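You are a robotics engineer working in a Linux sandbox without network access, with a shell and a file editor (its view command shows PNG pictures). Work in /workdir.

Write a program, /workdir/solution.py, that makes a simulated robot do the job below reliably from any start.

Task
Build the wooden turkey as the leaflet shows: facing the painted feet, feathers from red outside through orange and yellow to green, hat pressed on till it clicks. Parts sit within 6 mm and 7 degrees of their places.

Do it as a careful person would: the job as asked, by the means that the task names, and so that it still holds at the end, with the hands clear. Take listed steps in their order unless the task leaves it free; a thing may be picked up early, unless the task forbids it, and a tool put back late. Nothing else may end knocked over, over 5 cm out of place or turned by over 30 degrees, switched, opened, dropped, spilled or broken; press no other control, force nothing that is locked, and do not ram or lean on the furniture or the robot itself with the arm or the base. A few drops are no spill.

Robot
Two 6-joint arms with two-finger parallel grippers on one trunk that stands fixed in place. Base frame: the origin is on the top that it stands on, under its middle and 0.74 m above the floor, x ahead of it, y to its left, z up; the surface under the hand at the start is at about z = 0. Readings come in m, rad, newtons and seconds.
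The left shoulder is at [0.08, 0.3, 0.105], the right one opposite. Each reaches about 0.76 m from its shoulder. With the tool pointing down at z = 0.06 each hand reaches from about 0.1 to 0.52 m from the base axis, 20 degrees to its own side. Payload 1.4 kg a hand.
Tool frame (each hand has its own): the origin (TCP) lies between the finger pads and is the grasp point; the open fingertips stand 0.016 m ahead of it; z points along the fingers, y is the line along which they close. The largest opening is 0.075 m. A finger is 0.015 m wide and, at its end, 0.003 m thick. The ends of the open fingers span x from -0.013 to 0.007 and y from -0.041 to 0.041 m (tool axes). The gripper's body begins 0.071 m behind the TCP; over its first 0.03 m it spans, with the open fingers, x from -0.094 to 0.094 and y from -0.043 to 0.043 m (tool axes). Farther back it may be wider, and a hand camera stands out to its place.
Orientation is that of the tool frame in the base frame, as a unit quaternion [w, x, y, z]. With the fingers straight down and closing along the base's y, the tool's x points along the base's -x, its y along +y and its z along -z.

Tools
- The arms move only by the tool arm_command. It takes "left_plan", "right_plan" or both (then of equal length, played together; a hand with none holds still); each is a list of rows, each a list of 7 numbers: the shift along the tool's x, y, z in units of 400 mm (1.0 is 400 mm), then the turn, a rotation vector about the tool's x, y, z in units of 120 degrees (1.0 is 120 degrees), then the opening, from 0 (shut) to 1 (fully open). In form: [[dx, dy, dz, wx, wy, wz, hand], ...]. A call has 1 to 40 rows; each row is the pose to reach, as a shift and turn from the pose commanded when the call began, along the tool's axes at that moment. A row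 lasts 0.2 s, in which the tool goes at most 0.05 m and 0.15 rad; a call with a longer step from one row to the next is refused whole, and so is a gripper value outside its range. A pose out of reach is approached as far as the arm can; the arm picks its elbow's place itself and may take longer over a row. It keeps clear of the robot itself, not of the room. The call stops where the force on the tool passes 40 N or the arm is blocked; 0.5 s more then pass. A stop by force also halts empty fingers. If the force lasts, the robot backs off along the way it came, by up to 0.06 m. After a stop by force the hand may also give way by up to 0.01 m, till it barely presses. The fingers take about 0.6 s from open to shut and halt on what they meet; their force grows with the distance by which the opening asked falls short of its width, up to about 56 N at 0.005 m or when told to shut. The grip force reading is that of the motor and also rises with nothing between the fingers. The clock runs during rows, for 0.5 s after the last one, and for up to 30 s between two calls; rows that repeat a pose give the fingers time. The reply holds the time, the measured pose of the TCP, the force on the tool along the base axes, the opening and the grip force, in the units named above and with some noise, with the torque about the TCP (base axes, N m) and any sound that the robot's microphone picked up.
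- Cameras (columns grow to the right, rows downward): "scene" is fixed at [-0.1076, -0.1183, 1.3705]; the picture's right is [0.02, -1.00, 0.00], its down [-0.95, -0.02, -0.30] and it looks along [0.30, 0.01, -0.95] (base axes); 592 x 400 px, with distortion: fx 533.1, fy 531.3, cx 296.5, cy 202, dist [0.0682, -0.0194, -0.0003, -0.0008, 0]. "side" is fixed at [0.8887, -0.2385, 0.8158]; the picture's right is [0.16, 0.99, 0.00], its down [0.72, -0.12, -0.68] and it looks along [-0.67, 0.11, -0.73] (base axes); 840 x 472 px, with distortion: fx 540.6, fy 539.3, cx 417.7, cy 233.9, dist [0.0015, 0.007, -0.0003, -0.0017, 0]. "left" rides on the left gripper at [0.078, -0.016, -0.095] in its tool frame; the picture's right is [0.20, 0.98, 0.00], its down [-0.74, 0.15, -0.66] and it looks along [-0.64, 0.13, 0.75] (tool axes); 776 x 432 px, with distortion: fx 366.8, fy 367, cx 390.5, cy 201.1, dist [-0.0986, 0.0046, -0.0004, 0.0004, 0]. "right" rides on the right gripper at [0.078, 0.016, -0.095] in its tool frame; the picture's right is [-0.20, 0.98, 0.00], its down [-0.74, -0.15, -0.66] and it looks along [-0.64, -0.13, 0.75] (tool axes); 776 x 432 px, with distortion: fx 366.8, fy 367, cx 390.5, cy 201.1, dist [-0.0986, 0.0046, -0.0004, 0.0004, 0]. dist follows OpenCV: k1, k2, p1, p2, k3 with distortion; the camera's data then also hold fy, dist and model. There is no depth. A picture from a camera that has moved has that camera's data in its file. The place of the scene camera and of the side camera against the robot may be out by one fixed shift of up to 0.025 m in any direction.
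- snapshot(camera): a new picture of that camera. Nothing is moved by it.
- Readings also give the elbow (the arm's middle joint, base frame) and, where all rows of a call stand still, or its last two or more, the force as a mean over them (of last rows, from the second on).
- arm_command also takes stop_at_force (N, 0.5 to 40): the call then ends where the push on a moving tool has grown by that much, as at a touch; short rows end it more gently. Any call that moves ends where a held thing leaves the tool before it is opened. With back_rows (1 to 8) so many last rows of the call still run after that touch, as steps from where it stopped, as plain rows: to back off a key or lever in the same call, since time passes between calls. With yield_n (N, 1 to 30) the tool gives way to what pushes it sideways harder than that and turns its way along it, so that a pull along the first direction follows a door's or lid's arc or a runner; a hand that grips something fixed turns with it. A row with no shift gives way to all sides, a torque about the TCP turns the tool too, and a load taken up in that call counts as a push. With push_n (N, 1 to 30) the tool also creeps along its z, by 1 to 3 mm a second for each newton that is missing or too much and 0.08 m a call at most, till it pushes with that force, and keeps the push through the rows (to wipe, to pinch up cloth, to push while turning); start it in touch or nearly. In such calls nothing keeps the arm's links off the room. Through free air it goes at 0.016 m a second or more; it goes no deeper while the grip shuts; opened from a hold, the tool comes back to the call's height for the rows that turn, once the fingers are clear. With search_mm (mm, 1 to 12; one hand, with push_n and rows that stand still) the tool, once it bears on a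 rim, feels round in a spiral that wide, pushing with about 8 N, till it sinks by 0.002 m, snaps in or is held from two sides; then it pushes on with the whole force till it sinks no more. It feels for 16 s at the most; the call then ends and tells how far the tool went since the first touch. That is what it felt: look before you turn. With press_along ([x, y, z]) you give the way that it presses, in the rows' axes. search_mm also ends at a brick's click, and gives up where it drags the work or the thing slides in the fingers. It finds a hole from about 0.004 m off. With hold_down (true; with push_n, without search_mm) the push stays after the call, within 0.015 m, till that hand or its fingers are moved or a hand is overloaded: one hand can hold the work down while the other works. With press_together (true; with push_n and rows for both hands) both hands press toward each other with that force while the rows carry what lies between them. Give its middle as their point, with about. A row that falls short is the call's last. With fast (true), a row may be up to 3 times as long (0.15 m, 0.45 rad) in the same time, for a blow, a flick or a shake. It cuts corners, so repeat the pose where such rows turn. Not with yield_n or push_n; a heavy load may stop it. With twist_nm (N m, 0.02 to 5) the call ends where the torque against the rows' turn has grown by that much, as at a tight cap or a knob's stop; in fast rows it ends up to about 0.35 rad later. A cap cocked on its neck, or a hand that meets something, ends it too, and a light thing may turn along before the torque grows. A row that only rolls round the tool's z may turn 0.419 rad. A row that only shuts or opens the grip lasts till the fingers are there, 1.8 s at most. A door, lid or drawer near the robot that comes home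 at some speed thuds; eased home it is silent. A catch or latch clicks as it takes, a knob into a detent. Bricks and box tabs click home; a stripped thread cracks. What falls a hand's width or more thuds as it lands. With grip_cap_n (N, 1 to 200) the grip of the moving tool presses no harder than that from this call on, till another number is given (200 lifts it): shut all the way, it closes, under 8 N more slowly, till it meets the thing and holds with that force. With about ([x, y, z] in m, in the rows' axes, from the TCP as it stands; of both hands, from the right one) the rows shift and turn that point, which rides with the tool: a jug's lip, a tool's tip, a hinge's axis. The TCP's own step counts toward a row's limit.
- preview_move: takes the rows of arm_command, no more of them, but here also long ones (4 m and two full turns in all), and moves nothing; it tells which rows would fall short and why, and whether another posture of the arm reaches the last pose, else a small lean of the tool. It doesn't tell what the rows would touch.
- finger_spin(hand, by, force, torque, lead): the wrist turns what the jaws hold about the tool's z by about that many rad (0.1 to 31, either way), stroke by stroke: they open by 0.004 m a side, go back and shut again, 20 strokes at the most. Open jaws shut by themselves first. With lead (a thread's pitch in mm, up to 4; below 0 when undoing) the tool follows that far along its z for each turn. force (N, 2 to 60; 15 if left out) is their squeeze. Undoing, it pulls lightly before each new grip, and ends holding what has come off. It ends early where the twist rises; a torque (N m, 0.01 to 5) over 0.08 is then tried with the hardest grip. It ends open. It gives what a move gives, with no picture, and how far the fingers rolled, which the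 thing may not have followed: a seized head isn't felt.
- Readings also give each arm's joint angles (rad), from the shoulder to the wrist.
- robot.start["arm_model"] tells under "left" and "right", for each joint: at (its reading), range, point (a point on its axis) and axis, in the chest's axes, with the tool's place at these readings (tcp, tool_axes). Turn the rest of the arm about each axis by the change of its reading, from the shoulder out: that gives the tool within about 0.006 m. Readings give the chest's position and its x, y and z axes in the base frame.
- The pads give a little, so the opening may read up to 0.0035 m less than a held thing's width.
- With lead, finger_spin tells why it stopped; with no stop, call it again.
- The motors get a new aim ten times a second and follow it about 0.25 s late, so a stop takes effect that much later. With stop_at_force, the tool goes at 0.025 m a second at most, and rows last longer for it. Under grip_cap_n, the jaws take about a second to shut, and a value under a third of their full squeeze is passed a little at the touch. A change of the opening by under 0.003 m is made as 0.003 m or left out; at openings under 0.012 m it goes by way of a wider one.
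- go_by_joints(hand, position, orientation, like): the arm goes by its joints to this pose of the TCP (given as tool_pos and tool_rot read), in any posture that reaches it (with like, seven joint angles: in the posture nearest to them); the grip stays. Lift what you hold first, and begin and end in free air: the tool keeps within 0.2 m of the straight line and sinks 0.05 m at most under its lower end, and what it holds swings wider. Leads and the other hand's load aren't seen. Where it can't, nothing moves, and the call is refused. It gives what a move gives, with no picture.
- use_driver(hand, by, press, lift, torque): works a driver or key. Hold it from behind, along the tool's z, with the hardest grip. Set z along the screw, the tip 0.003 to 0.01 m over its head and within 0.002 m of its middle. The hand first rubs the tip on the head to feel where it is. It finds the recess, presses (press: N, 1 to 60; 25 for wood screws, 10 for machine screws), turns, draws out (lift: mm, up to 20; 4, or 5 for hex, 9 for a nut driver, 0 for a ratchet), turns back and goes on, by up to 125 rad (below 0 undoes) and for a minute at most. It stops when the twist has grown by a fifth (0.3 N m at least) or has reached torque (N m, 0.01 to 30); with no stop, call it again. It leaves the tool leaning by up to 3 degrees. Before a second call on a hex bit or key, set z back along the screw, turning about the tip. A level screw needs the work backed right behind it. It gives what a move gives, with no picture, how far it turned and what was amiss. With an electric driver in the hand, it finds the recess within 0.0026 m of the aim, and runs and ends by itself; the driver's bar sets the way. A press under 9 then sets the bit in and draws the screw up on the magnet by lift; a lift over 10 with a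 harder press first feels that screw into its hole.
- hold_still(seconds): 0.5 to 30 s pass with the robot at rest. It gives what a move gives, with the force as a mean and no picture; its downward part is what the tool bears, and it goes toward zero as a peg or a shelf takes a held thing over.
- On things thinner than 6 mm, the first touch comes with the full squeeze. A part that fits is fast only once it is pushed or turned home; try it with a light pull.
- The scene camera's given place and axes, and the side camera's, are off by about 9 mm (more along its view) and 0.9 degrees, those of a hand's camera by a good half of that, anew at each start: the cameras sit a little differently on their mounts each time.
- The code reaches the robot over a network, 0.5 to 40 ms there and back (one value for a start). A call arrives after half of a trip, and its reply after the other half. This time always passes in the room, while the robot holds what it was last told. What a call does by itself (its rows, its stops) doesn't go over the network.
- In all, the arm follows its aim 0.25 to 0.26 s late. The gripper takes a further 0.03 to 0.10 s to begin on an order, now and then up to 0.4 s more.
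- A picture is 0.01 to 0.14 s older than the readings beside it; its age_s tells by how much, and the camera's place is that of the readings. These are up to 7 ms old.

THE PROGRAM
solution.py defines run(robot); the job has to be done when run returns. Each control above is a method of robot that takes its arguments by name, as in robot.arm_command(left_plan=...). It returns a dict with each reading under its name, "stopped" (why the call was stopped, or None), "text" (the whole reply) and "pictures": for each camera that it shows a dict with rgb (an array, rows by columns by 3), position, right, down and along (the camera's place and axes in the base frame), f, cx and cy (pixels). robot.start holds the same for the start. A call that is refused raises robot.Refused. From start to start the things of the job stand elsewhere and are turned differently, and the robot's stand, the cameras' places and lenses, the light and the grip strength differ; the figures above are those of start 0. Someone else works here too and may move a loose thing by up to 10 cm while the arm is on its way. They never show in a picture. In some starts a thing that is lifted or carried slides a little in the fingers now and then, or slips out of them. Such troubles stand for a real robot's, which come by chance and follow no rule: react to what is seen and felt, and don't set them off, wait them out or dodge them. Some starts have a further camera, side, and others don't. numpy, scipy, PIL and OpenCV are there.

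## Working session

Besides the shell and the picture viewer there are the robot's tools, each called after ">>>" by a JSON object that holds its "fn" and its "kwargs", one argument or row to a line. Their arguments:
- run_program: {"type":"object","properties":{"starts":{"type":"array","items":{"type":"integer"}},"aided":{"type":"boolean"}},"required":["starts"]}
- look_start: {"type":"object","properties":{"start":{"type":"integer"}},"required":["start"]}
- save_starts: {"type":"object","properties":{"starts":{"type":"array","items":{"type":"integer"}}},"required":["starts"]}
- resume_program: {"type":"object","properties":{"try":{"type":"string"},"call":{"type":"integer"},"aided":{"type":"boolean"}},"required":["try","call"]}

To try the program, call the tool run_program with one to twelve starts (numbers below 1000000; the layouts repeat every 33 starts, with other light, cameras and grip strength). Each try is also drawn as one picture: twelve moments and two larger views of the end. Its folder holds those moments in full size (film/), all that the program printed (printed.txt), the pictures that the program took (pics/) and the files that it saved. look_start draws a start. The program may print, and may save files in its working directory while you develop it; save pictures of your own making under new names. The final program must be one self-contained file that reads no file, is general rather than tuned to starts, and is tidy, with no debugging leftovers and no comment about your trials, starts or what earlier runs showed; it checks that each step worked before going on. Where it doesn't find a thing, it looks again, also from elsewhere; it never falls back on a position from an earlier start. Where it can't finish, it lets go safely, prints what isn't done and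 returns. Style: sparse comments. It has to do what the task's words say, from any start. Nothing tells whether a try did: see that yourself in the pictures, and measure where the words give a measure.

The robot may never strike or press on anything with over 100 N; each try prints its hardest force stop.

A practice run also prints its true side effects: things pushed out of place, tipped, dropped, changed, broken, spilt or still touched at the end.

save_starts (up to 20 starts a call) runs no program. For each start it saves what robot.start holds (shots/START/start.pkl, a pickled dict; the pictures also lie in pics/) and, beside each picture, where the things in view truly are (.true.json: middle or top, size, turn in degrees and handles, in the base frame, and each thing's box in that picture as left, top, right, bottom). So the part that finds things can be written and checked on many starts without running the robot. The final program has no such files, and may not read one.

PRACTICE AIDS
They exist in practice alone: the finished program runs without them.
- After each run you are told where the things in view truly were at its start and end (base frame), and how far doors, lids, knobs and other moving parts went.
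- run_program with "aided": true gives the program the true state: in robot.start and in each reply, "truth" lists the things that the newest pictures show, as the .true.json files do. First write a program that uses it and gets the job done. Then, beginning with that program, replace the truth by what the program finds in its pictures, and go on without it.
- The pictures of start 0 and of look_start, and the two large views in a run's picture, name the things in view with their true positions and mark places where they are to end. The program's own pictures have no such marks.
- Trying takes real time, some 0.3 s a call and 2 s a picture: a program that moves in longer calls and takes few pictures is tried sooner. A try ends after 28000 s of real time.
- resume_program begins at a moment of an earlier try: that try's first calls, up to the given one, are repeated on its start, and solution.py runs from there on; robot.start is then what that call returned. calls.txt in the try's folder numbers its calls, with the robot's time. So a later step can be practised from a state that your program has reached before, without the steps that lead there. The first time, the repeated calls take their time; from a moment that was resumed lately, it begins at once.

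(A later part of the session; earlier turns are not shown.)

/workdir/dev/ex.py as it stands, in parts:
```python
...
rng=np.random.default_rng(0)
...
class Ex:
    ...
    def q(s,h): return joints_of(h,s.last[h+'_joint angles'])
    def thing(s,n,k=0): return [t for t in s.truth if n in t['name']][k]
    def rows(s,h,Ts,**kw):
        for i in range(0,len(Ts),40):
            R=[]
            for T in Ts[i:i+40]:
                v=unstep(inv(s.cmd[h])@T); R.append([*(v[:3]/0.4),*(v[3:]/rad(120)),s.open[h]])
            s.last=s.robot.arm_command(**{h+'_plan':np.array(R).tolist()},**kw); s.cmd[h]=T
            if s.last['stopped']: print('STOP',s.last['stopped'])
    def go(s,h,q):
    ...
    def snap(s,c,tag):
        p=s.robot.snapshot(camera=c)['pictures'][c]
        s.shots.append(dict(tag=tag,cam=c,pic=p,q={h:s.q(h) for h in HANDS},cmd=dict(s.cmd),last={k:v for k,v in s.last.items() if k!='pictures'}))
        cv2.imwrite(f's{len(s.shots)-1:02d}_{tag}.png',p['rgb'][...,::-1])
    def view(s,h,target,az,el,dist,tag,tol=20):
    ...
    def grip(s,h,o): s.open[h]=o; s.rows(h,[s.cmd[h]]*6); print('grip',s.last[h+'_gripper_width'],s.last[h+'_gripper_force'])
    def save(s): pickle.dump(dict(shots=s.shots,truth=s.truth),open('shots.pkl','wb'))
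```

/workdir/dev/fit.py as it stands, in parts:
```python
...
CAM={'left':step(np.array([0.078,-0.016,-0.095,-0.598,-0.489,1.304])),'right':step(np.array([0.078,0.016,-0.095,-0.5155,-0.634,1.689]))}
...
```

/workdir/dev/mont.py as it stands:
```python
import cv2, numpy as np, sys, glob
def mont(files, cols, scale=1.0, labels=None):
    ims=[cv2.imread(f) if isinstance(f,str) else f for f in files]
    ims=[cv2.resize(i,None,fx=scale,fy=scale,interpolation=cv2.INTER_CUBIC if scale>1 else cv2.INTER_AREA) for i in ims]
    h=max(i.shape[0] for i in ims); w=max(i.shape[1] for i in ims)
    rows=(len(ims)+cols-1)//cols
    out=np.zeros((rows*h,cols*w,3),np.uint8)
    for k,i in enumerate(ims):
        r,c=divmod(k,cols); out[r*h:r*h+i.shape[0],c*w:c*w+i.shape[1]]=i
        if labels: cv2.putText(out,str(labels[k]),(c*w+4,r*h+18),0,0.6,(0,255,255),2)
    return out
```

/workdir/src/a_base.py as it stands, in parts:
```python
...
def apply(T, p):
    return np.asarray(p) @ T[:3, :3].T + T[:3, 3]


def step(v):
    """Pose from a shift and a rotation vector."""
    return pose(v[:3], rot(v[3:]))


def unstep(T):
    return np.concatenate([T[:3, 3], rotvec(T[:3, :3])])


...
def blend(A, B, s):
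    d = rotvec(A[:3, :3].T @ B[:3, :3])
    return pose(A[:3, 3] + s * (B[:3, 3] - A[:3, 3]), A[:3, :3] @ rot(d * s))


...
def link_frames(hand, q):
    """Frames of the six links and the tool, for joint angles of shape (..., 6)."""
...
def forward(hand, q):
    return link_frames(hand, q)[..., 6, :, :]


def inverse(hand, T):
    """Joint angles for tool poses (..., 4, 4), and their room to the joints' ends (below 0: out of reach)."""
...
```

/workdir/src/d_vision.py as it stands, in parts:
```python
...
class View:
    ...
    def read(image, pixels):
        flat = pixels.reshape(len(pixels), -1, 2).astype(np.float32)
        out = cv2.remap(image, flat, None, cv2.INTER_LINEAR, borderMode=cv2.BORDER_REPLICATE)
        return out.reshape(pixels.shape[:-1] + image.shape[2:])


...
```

View /workdir/dev/a.png

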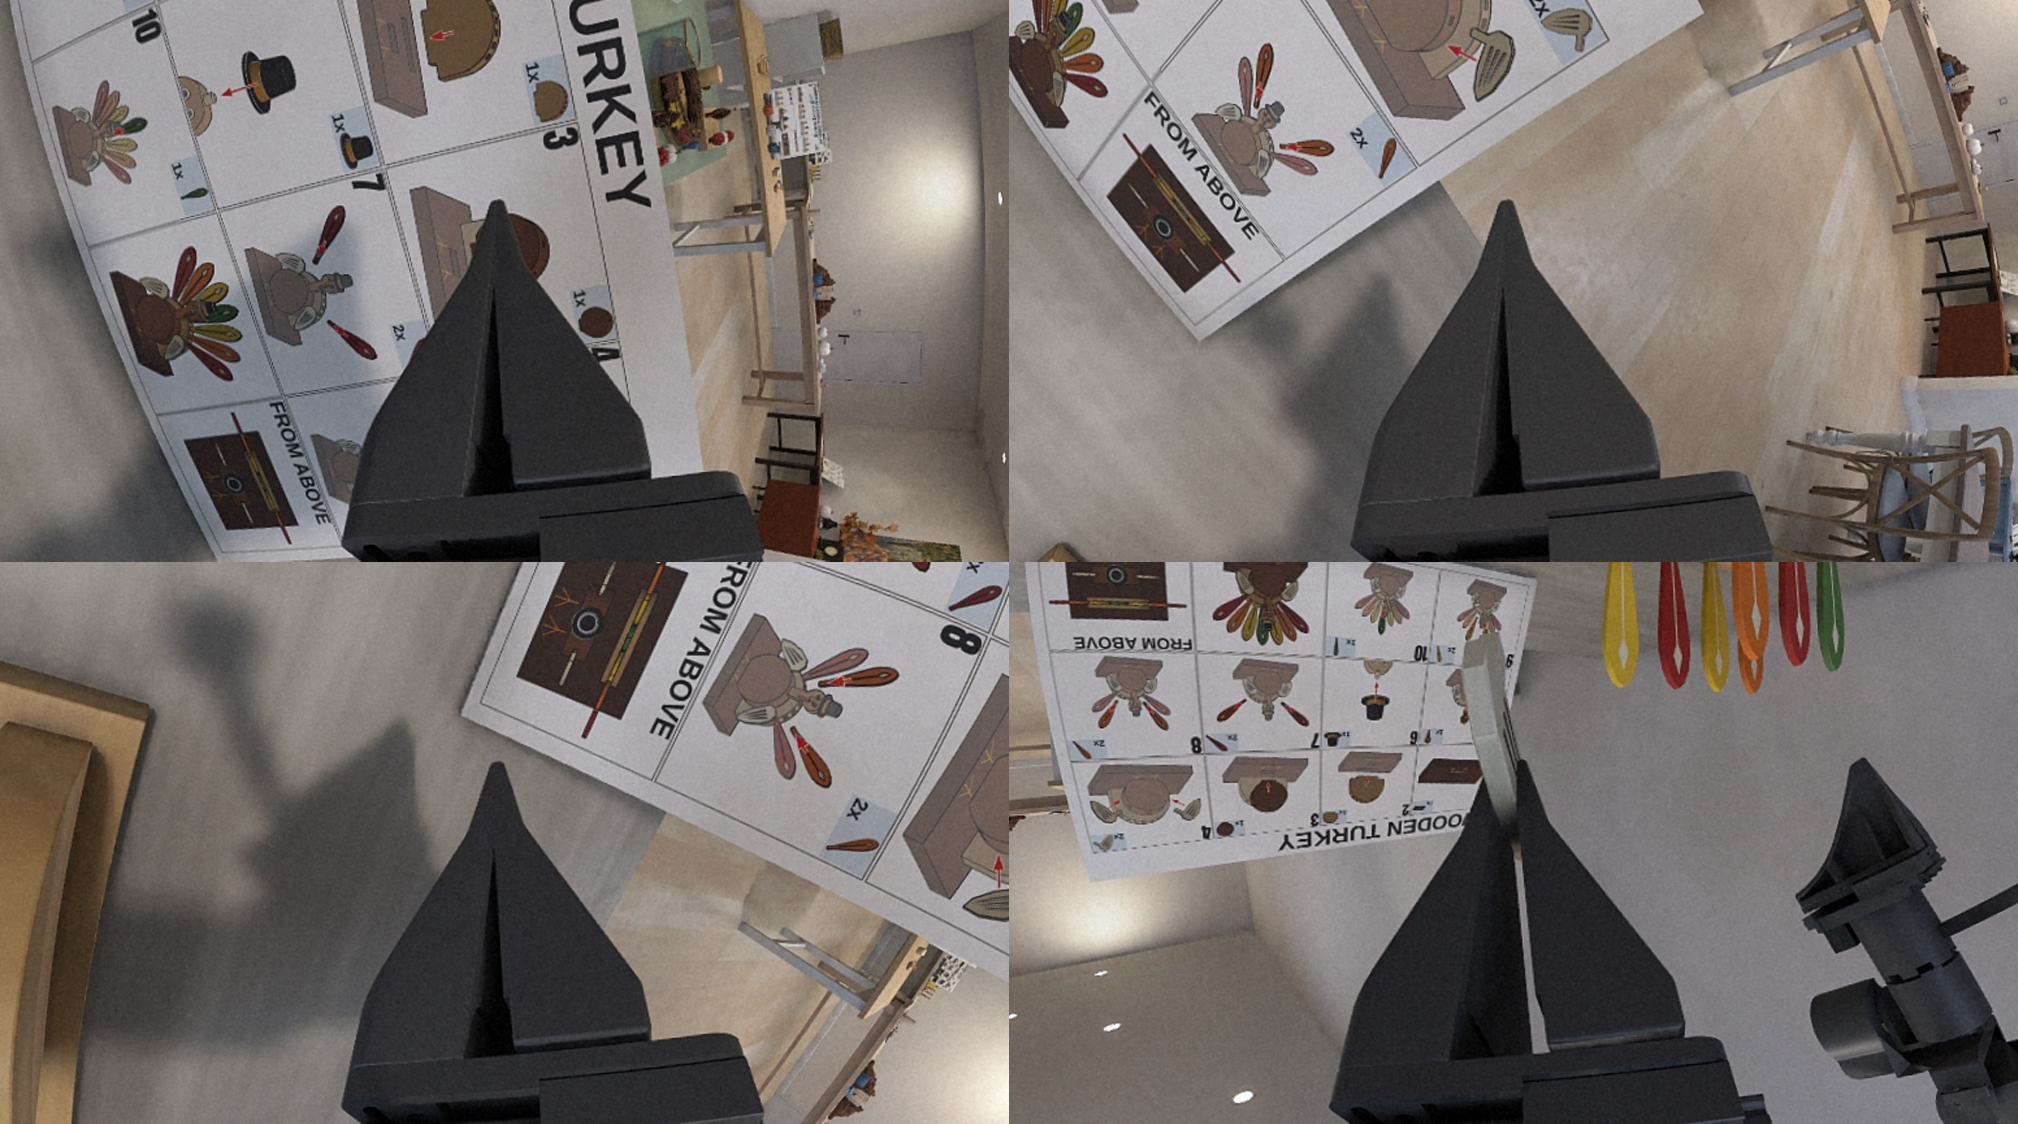

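View /workdir/dev/b.png

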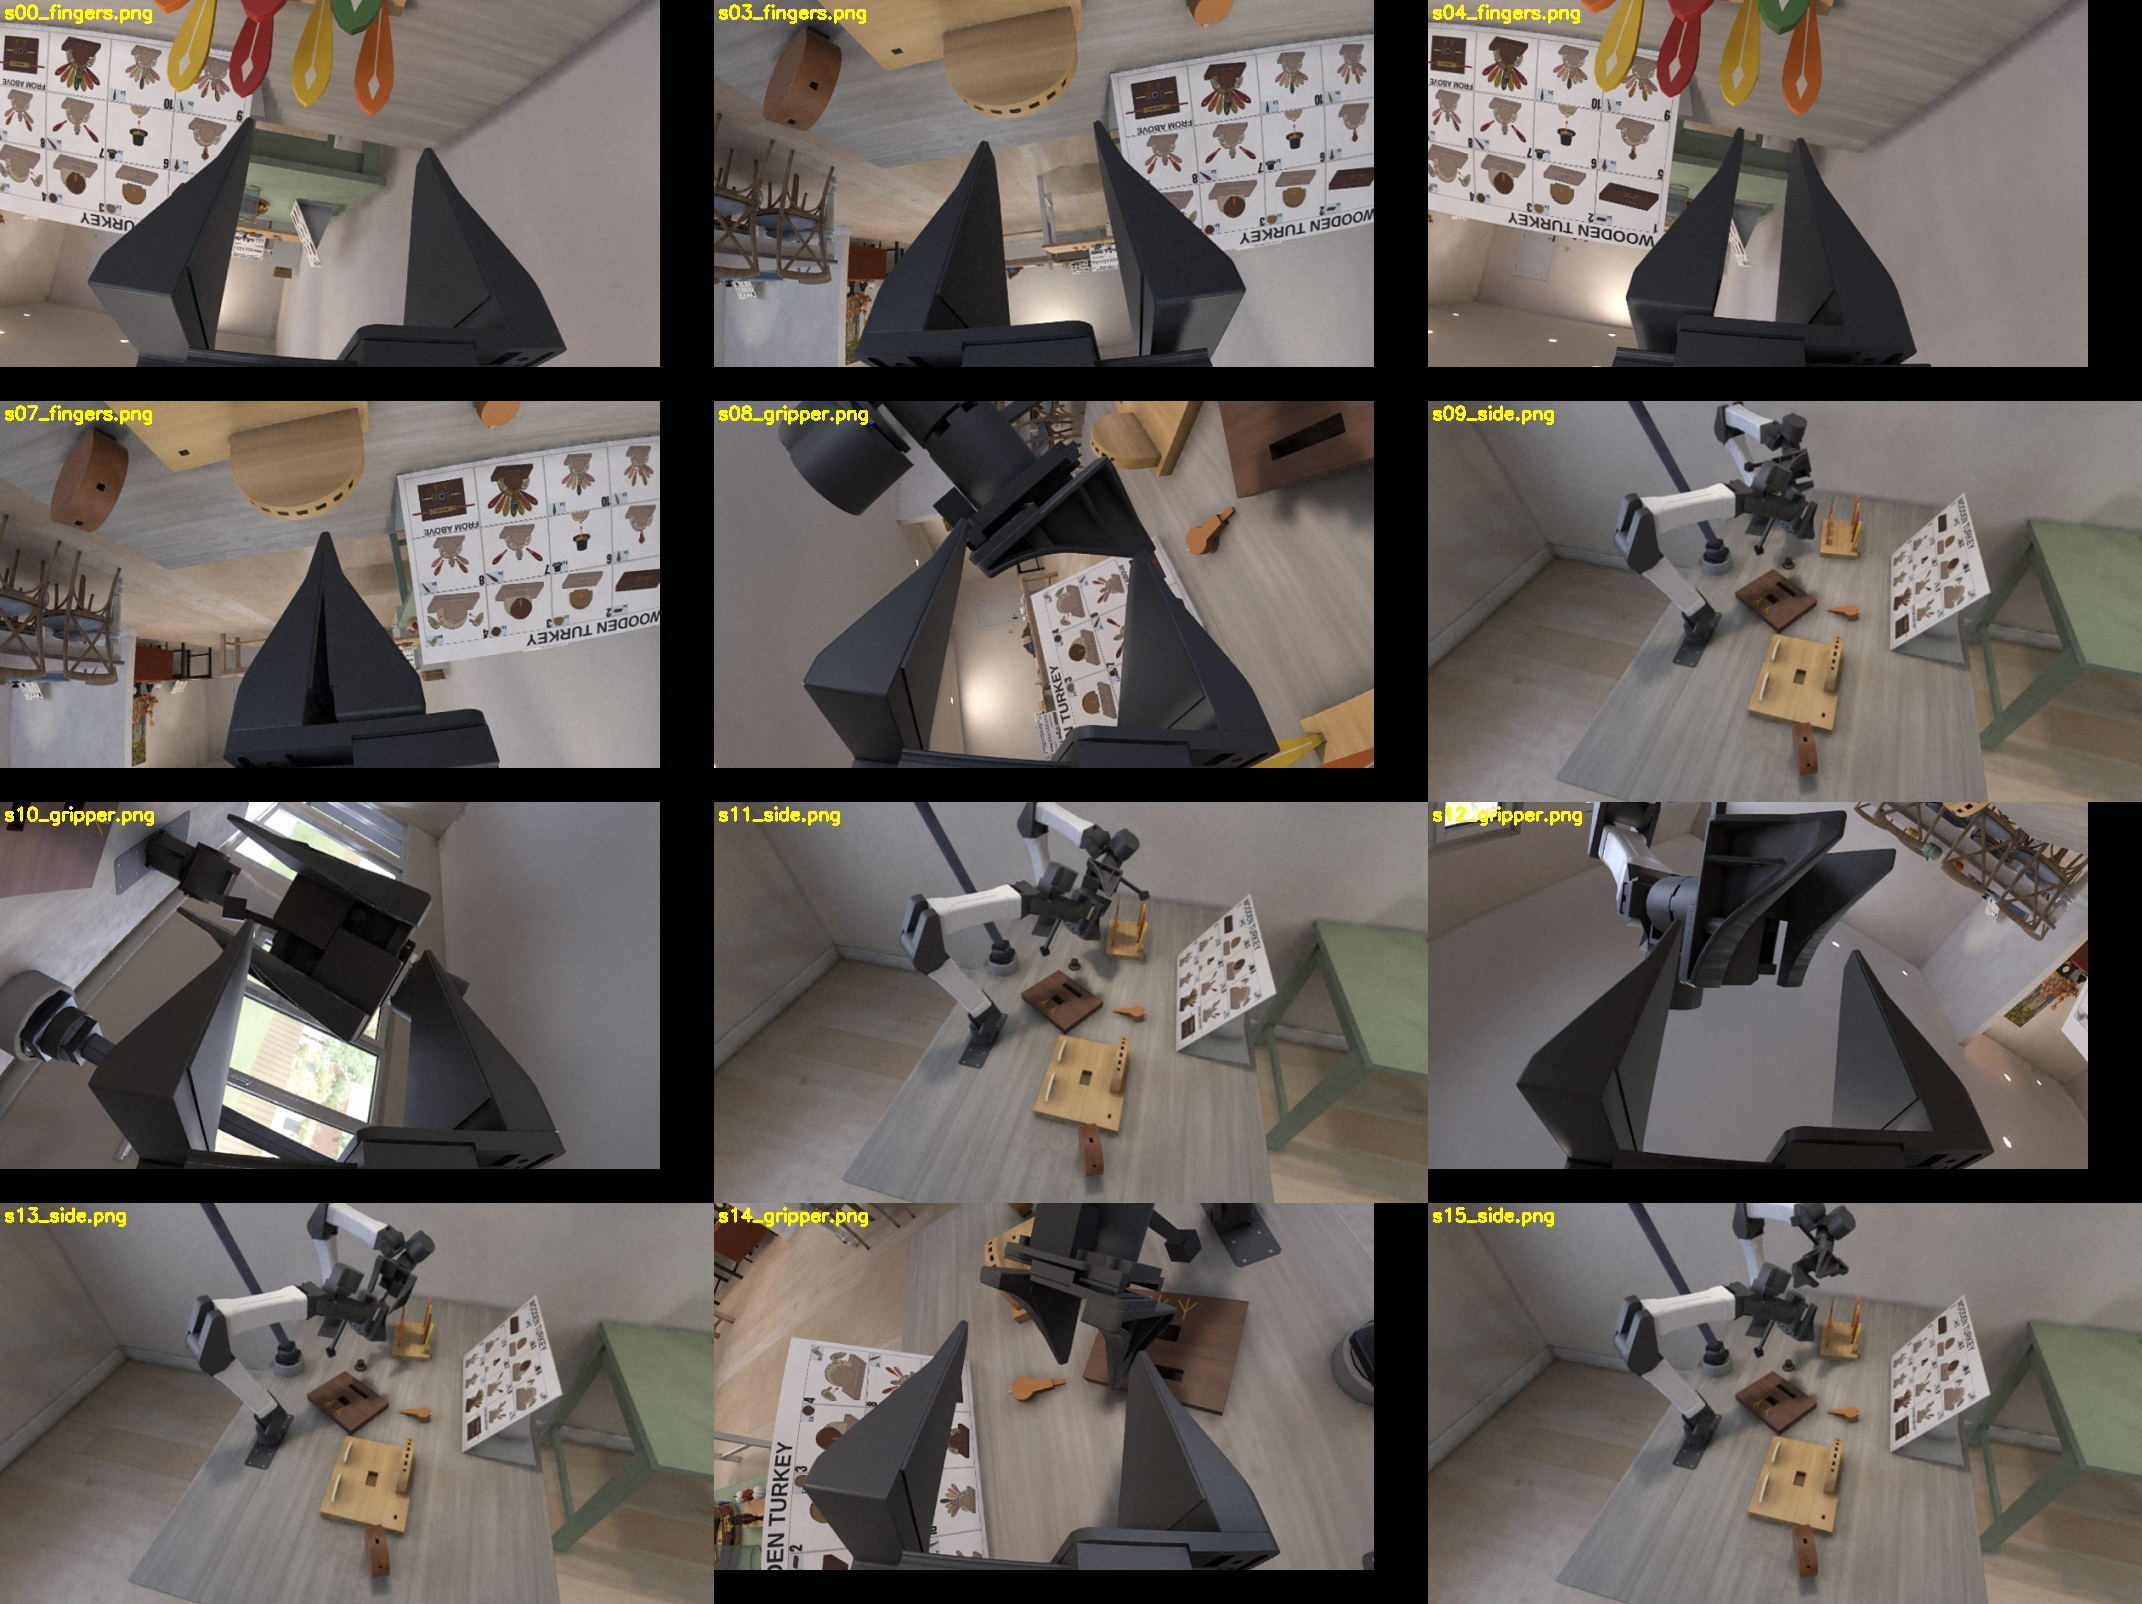

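```bash
cd /workdir/dev; cat > k1.py <<'EOF'
from fit import *
from scipy.optimize import least_squares
cams=pickle.load(open('cams.pkl','rb'))
MASS=[(1,[0,0,0.13],1.3),(2,[-0.055,0,0.125],0.9),(3,[-0.04,0,0.06],0.45),(4,[0,0,0.03],0.38),(5,[0,0,0.09],0.6)]
def torque(h,q):
    F=link_frames(h,q); t=np.zeros(6)
    for l,p,m in MASS:
        P=apply(F[l],p)
        for j in range(l+1): t[j]+=F[j][:3,AXES[j]]@np.cross(P-F[j][:3,3],[0,0,-9.81*m])
    return t
for run in ['005_start16','005_start4']:
    D=pickle.load(open(f'/workdir/runs/{run}/shots.pkl','rb'))
    for h in HANDS:
        ks=[k for k,s in enumerate(D['shots']) if s['cam']==h and (run,k) in cams]
        if len(ks)<6: continue
        Q=np.array([D['shots'][k]['q'][h] for k in ks]); C=[cams[run,k] for k in ks]; tq=np.array([torque(h,q) for q in Q])
        QC=np.array([inverse(h,D['shots'][k]['cmd'][h])[0] for k in ks])
        def res(x,mode,prior=True):
            dq=x[:6]+0*Q
            if mode>=1: dq=dq+tq*x[12:18]
            if mode>=2: dq=dq+np.tanh(tq/0.05)*x[18:24]
            if mode>=3: dq=dq+np.tanh((QC-Q)/0.003)*x[24:30]
            r=np.array([unstep(inv(forward(h,q+d)@CAM[h]@step(x[6:12]))@c) for q,d,c in zip(Q,dq,C)])
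            if not prior: return r
            return np.r_[(r/[1e-3,1e-3,1e-3,4e-3,4e-3,4e-3]).ravel(),x[:6]/0.03,x[6:9]/0.004,x[9:12]/0.015,x[12:18]/0.02,x[18:]/0.01]
        print(run,h,len(ks),'raw rms',np.sqrt((res(np.zeros(30),0,False)**2).mean(0))*1000)
        for mode in range(4):
            x=least_squares(res,np.zeros(30),args=(mode,),loss='soft_l1').x
            print(mode,'rms',np.sqrt((res(x,mode,False)**2).mean(0))*1000,'\n   off',x[:6]*1e3,'mount',x[6:12]*1e3,'\n   flex',x[12:18]*1e3,'sign',x[18:24]*1e3,'dir',x[24:]*1e3)
        print('tq range',tq.min(0),tq.max(0))
        print('cmd-q',np.abs(QC-Q).mean(0)*1e3,(QC-Q).mean(0)*1e3)
EOF
python3 k1.py
```

```text
005_start16 left 11 raw rms [ 5.75  2.3   2.72 13.36 14.99 12.62]
0 rms [1.18 1.17 1.88 4.67 2.98 4.29] 
   off [  1.47  -7.75  17.99 -27.59   3.98 -10.61] mount [-4.03  0.77 -3.23 -7.46  4.4   7.97] 
   flex [0. 0. 0. 0. 0. 0.] sign [0. 0. 0. 0. 0. 0.] dir [0. 0. 0. 0. 0. 0.]
1 rms [1.12 1.17 1.14 4.22 3.39 4.54] 
   off [  0.27 -17.44  -0.2  -28.55   4.03 -12.02] mount [-3.91  1.27 -3.11 -8.33  4.94  7.78] 
   flex [ 0.    1.88  3.89  2.21 -9.04  0.  ] sign [0. 0. 0. 0. 0. 0.] dir [0. 0. 0. 0. 0. 0.]
2 rms [1.03 1.17 1.04 3.8  3.2  4.72] 
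   off [ -0.11 -15.97   0.96 -28.88   3.48 -12.6 ] mount [-4.1   1.26 -3.21 -7.64  4.41  7.24] 
   flex [ -0.     1.94   3.6   -5.65 -17.85   0.  ] sign [-0.   -1.59  0.11  4.53  3.27  0.  ] dir [0. 0. 0. 0. 0. 0.]
3 rms [0.88 1.12 1.01 3.76 2.52 4.93] 
   off [  0.16 -17.66  -3.18 -28.81   4.03 -12.94] mount [-4.08  1.19 -3.06 -7.96  4.27  6.95] 
   flex [ -0.     2.29   4.68  -3.08 -14.11   0.  ] sign [-0.   -1.72 -0.35  3.81  2.09 -0.  ] dir [-1.02 -1.18 -0.38 -0.84 -0.8  -2.57]
tq range [ 0.    3.46  3.58 -0.55 -0.47 -0.  ] [0.   8.69 5.65 1.08 0.42 0.  ]
cmd-q [ 61.26  96.24  41.48  46.25  66.1  105.04] [-55.49 -73.23  28.81 -30.42 -47.35  95.77]
005_start16 right 17 raw rms [ 2.43  4.08  3.49 19.6  23.65 25.59]
0 rms [ 1.01  3.24  2.05  9.22 11.59 20.97] 
   off [ -3.5   -3.76   8.57  -6.74 -13.7  -24.91] mount [ 0.77  1.54  2.53 10.11  6.08 -2.82] 
   flex [0. 0. 0. 0. 0. 0.] sign [0. 0. 0. 0. 0. 0.] dir [0. 0. 0. 0. 0. 0.]
1 rms [ 0.9   3.23  2.26  9.08 10.3  21.31] 
   off [ -3.57  -9.75   6.25 -10.5  -13.52 -25.32] mount [ 0.95  1.5   2.63 10.44  6.41 -3.03] 
   flex [-0.    1.    0.4   8.09 -4.07  0.  ] sign [0. 0. 0. 0. 0. 0.] dir [0. 0. 0. 0. 0. 0.]
2 rms [ 0.93  3.23  2.61  8.01 10.11 20.92] 
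   off [ -3.67  -8.48   9.24 -18.36 -13.76 -24.95] mount [ 0.98  1.52  2.63 10.49  6.93 -2.68] 
   flex [ 0.    0.9  -0.28  5.04 -5.06  0.  ] sign [-0.   -0.91  0.99  9.96  0.42  0.  ] dir [0. 0. 0. 0. 0. 0.]
3 rms [ 0.95  3.22  2.61  7.63  9.9  21.11] 
   off [ -3.63  -7.19  11.69 -16.75 -14.07 -25.15] mount [ 0.99  1.53  2.59  9.8   6.87 -2.78] 
   flex [-0.    1.14 -0.76  6.02 -7.28  0.  ] sign [-0.   -0.78  1.22  7.69  1.01 -0.  ] dir [-0.1  -3.18 -0.75 -2.16 -1.26 -0.68]
tq range [ 0.    1.54  4.35 -0.22 -0.57 -0.  ] [0.   9.7  5.79 1.47 0.44 0.  ]
cmd-q [ 4.58 15.71 15.06  8.03 12.53 11.89] [-1.37 15.6  -8.22  3.37 -0.52 -2.  ]
005_start4 right 10 raw rms [ 8.41  4.6   8.73 32.72 22.52 34.83]
0 rms [5.75 3.52 4.07 6.01 7.06 4.43] 
   off [ -7.67 -22.79  31.81 -56.84  -2.7    2.54] mount [-7.82  0.8   4.91 -7.33 -4.35  6.46] 
   flex [0. 0. 0. 0. 0. 0.] sign [0. 0. 0. 0. 0. 0.] dir [0. 0. 0. 0. 0. 0.]
1 rms [5.69 3.25 3.44 4.48 6.9  4.76] 
   off [ -9.54 -35.49  68.95 -47.35  -4.46   1.13] mount [-7.18 -0.4   6.86 -9.44 -3.48  6.23] 
   flex [ 0.    1.49 -8.99 19.93 15.78  0.  ] sign [0. 0. 0. 0. 0. 0.] dir [0. 0. 0. 0. 0. 0.]
2 rms [5.74 3.27 3.44 4.97 6.22 4.77] 
   off [-10.39 -32.29  65.98 -45.3   -4.89   0.17] mount [ -7.18  -0.62   6.98 -10.13  -2.96   6.32] 
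   flex [ 0.    1.56 -9.37 12.78 10.01 -0.  ] sign [-0.   -2.52  3.18  4.75  1.56  0.  ] dir [0. 0. 0. 0. 0. 0.]
3 rms [5.69 3.57 3.4  3.12 4.97 3.32] 
   off [-14.6  -34.32  62.82 -41.24  -4.09  -2.37] mount [-6.97 -0.81  5.98 -8.8  -2.32  5.83] 
   flex [-0.    1.64 -8.92 13.31 12.34 -0.  ] sign [-0.   -2.59  3.15  2.92 -0.57  0.  ] dir [-5.05  3.66 -1.23 -1.95 -2.36 -2.58]
tq range [ 0.    1.87  3.49 -0.67 -0.26 -0.  ] [0.   7.33 5.57 0.84 0.37 0.  ]
cmd-q [ 7.52 14.07 11.3   9.54 14.09 11.09] [-1.5   0.27  2.01 -0.58  0.33  1.13]
```

```bash
cd /workdir; cat > solution.py <<'EOF'
import sys; sys.path.insert(0,'/workdir/dev')
from ex import *
def run(robot):
    e=Ex(robot)
    R,L='right','left'
    park=np.array([0,-0.3,1.7,1.2,0,0])
    e.go(L,park); e.go(R,park); e.grip(L,0); e.grip(R,0)
    c=e.thing('stand')['centre']; c=[c[0],c[1],0.026]
    log=[]
    def rec(tag,qc): log.append((tag,qc.copy(),e.q(R),e.last['t'],e.last['right_wrist_force'],e.last['right_torque']))
    e.view(R,c,-110,60,0.24,'stand')
    q0=inverse(R,e.cmd[R])[0]
    amp=np.array([1,1,1,2,2,2.])
    for k,d in enumerate(list(np.arange(0,37,4))+list(np.arange(32,-37,-4))+list(np.arange(-32,13,4))):
        qc=q0+d*1e-3*amp
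        e.rows(R,[forward(R,qc)]*2); rec('stair',qc); e.snap(R,'stair')
    for k in range(4):
        e.last=robot.hold_still(seconds=2.0); rec('wait',qc)
    for d in (-60,60,-60,0,60,0):
        qc=q0+d*1e-3*amp
        e.rows(R,[forward(R,qc)]); rec('jump',qc)
        e.rows(R,[forward(R,qc)]); rec('jump+',qc)
        e.rows(R,[forward(R,qc)]); rec('jump++',qc)
    for h in (R,L):
        for k in range(22):
            az=(-140 if h==R else 120)+rng.uniform(-100,100)
            e.view(h,c,az,rng.uniform(30,85),rng.uniform(0.2,0.3),'cal')
        e.go(h,park)
    pickle.dump(log,open('log.pkl','wb'))
    e.save()
EOF
```

```text
(no output)
```

>>> {"fn": "run_program", "kwargs": {
  "starts": [0],
  "aided": true
}}

```text
start 0: the program crashed; ended at 65 s after 93 calls; force stops 0; side effects: none; picture: runs/008_start0/film.png
truly, at the start (base frame, m): turkey stand middle [0.328, -0.109, 0.013], turned 173.0 degrees; tail block middle [0.464, -0.456, 0.069], turned -95.0 degrees; turkey body middle [0.202, -0.429, 0.053], turned 127.0 degrees; turkey wing middle [0.316, -0.429, 0.032], turned 85.0 degrees; turkey wing middle [0.306, -0.537, 0.032], turned -95.0 degrees; turkey head middle [0.15, -0.488, 0.009], turned 29.0 degrees; red feather middle [0.235, 0.199, 0.076], turned -117.0 degrees; orange feather middle [0.351, 0.231, 0.076], turned -117.0 degrees; yellow feather middle [0.279, 0.086, 0.076], turned -117.0 degrees; green feather middle [0.253, 0.244, 0.076], turned -117.0 degrees; yellow feather middle [0.327, 0.183, 0.076], turned -117.0 degrees; orange feather middle [0.21, 0.151, 0.076], turned -117.0 degrees; red feather middle [0.303, 0.134, 0.076], turned -117.0 degrees; turkey hat middle [0.17, -0.149, 0.015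], turned 123.0 degrees; feather holder middle [0.272, 0.18, 0.011], turned -117.0 degrees; parts holder middle [0.386, -0.49, 0.013], turned -95.0 degrees
truly, at the end (base frame, m): turkey stand middle [0.328, -0.109, 0.013], turned 173.0 degrees; tail block middle [0.464, -0.456, 0.069], turned -95.0 degrees; turkey body middle [0.202, -0.429, 0.053], turned 127.0 degrees; turkey wing middle [0.316, -0.429, 0.032], turned 85.0 degrees; turkey wing middle [0.306, -0.537, 0.032], turned -95.0 degrees; turkey head middle [0.15, -0.488, 0.009], turned 29.0 degrees; red feather middle [0.235, 0.199, 0.076], turned -117.0 degrees; orange feather middle [0.351, 0.231, 0.076], turned -117.0 degrees; yellow feather middle [0.279, 0.086, 0.076], turned -117.0 degrees; green feather middle [0.253, 0.244, 0.076], turned -117.0 degrees; yellow feather middle [0.327, 0.183, 0.076], turned -117.0 degrees; orange feather middle [0.21, 0.151, 0.076], turned -117.0 degrees; red feather middle [0.303, 0.134, 0.076], turned -117.0 degrees; turkey hat middle [0.17, -0.149, 0.015], turned 123.0 degrees; feather holder middle [0.272, 0.18, 0.011], turned -117.0 degrees; turkey leaflet middle [0.643, -0.107, 0.133], turned -89.0 degrees
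grip 0.0 39.4
grip 0.0 42.7
Traceback (most recent call last):
  File "solution.py", line 21, in run
    e.rows(R,[forward(R,qc)]); rec('jump',qc)
    ~~~~~~^^^^^^^^^^^^^^^^^^^
  File "/workdir/dev/ex.py", line 60, in rows
    s.last=s.robot.arm_command(**{h+'_plan':np.array(R).tolist()},**kw); s.cmd[h]=T
           ~~~~~~~~~~~~~~~~~~~^^^^^^^^^^^^^^^^^^^^^^^^^^^^^^^^^^^^^^^^^
Refused: row 1 steps farther than a row can; nothing moved
```

```bash
cd /workdir; python3 - <<'EOF'
s=open('solution.py').read()
s=s.replace("e.rows(R,[forward(R,qc)]); rec('jump',qc)","e.rows(R,[blend(e.cmd[R],forward(R,qc),(i+1)/5) for i in range(5)]); rec('jump',qc)")
open('solution.py','w').write(s)
EOF
```

```text
(no output)
```

>>> {"fn": "run_program", "kwargs": {
  "starts": [0,5],
  "aided": true
}}

```text
start 0: the program ran to its end; ended at 322 s after 203 calls; force stops 0; side effects: none; picture: runs/009_start0/film.png
truly, at the start (base frame, m): turkey stand middle [0.328, -0.109, 0.013], turned 173.0 degrees; tail block middle [0.464, -0.456, 0.069], turned -95.0 degrees; turkey body middle [0.202, -0.429, 0.053], turned 127.0 degrees; turkey wing middle [0.316, -0.429, 0.032], turned 85.0 degrees; turkey wing middle [0.306, -0.537, 0.032], turned -95.0 degrees; turkey head middle [0.15, -0.488, 0.009], turned 29.0 degrees; red feather middle [0.235, 0.199, 0.076], turned -117.0 degrees; orange feather middle [0.351, 0.231, 0.076], turned -117.0 degrees; yellow feather middle [0.279, 0.086, 0.076], turned -117.0 degrees; green feather middle [0.253, 0.244, 0.076], turned -117.0 degrees; yellow feather middle [0.327, 0.183, 0.076], turned -117.0 degrees; orange feather middle [0.21, 0.151, 0.076], turned -117.0 degrees; red feather middle [0.303, 0.134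, 0.076], turned -117.0 degrees; turkey hat middle [0.17, -0.149, 0.015], turned 123.0 degrees; feather holder middle [0.272, 0.18, 0.011], turned -117.0 degrees; parts holder middle [0.386, -0.49, 0.013], turned -95.0 degrees
truly, at the end (base frame, m): turkey stand middle [0.328, -0.109, 0.013], turned 173.0 degrees; tail block middle [0.464, -0.456, 0.069], turned -95.0 degrees; turkey body middle [0.202, -0.429, 0.053], turned 127.0 degrees; turkey wing middle [0.316, -0.429, 0.032], turned 85.0 degrees; turkey wing middle [0.306, -0.537, 0.032], turned -95.0 degrees; turkey head middle [0.15, -0.488, 0.009], turned 29.0 degrees; red feather middle [0.235, 0.199, 0.076], turned -117.0 degrees; orange feather middle [0.351, 0.231, 0.076], turned -117.0 degrees; yellow feather middle [0.279, 0.086, 0.076], turned -117.0 degrees; green feather middle [0.253, 0.244, 0.076], turned -117.0 degrees; yellow feather middle [0.327, 0.183, 0.076], turned -117.0 degrees; orange feather middle [0.21, 0.151, 0.076], turned -117.0 degrees; red feather middle [0.303, 0.134, 0.076], turned -117.0 degrees; turkey hat middle [0.17, -0.149, 0.015], turned 123.0 degrees; feather holder middle [0.272, 0.18, 0.011], turned -117.0 degrees; parts holder middle [0.386, -0.49, 0.013], turned -95.0 degrees
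grip 0.0 39.4
grip 0.0 42.7

start 5: the program ran to its end; ended at 287 s after 200 calls; force stops 0; side effects: none; picture: runs/009_start5/film.png
truly, at the start (base frame, m): turkey stand middle [0.34, -0.224, 0.013], turned -177.0 degrees; tail block middle [0.37, -0.498, 0.069], turned -87.0 degrees; turkey body middle [0.103, -0.573, 0.053], turned 29.0 degrees; turkey wing middle [0.219, -0.491, 0.032], turned 93.0 degrees; turkey wing middle [0.225, -0.6, 0.032], turned -87.0 degrees; turkey head middle [0.284, -0.366, 0.009], turned 124.0 degrees; red feather middle [0.184, 0.093, 0.076], turned -91.0 degrees; orange feather middle [0.275, 0.173, 0.076], turned -91.0 degrees; yellow feather middle [0.273, 0.011, 0.076], turned -91.0 degrees; green feather middle [0.184, 0.147, 0.076], turned -91.0 degrees; yellow feather middle [0.274, 0.119, 0.076], turned -91.0 degrees; orange feather middle [0.183, 0.039, 0.076], turned -91.0 degrees; red feather middle [0.273, 0.065, 0.076], turned -91.0 degrees; turkey hat middle [0.161, -0.184, 0.015], turned -105.0 degrees; turkey leaflet middle [0.576, -0.16, 0.133], turned -91.0 degrees; feather holder middle [0.226, 0.092, 0.011], turned -91.0 degrees
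truly, at the end (base frame, m): turkey stand middle [0.34, -0.224, 0.013], turned -177.0 degrees; tail block middle [0.37, -0.498, 0.069], turned -87.0 degrees; turkey body middle [0.103, -0.573, 0.053], turned 29.0 degrees; turkey wing middle [0.219, -0.491, 0.032], turned 93.0 degrees; turkey wing middle [0.225, -0.6, 0.032], turned -87.0 degrees; turkey head middle [0.284, -0.366, 0.009], turned 124.0 degrees; red feather middle [0.184, 0.093, 0.076], turned -91.0 degrees; orange feather middle [0.275, 0.173, 0.076], turned -91.0 degrees; yellow feather middle [0.273, 0.011, 0.076], turned -91.0 degrees; green feather middle [0.184, 0.147, 0.076], turned -91.0 degrees; yellow feather middle [0.274, 0.119, 0.076], turned -91.0 degrees; orange feather middle [0.183, 0.039, 0.076], turned -91.0 degrees; red feather middle [0.273, 0.065, 0.076], turned -91.0 degrees; turkey hat middle [0.161, -0.184, 0.015], turned -105.0 degrees; parts holder middle [0.297, -0.542, 0.013], turned -87.0 degrees; feather holder middle [0.226, 0.092, 0.011], turned -91.0 degrees
grip 0.0 43.6
grip 0.0 44.8
no view cal 204.42301271924202 33.963689026110316
no view cal 218.37739977735524 45.57896752113989
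no view cal 203.03829051970135 34.61715831668599
```

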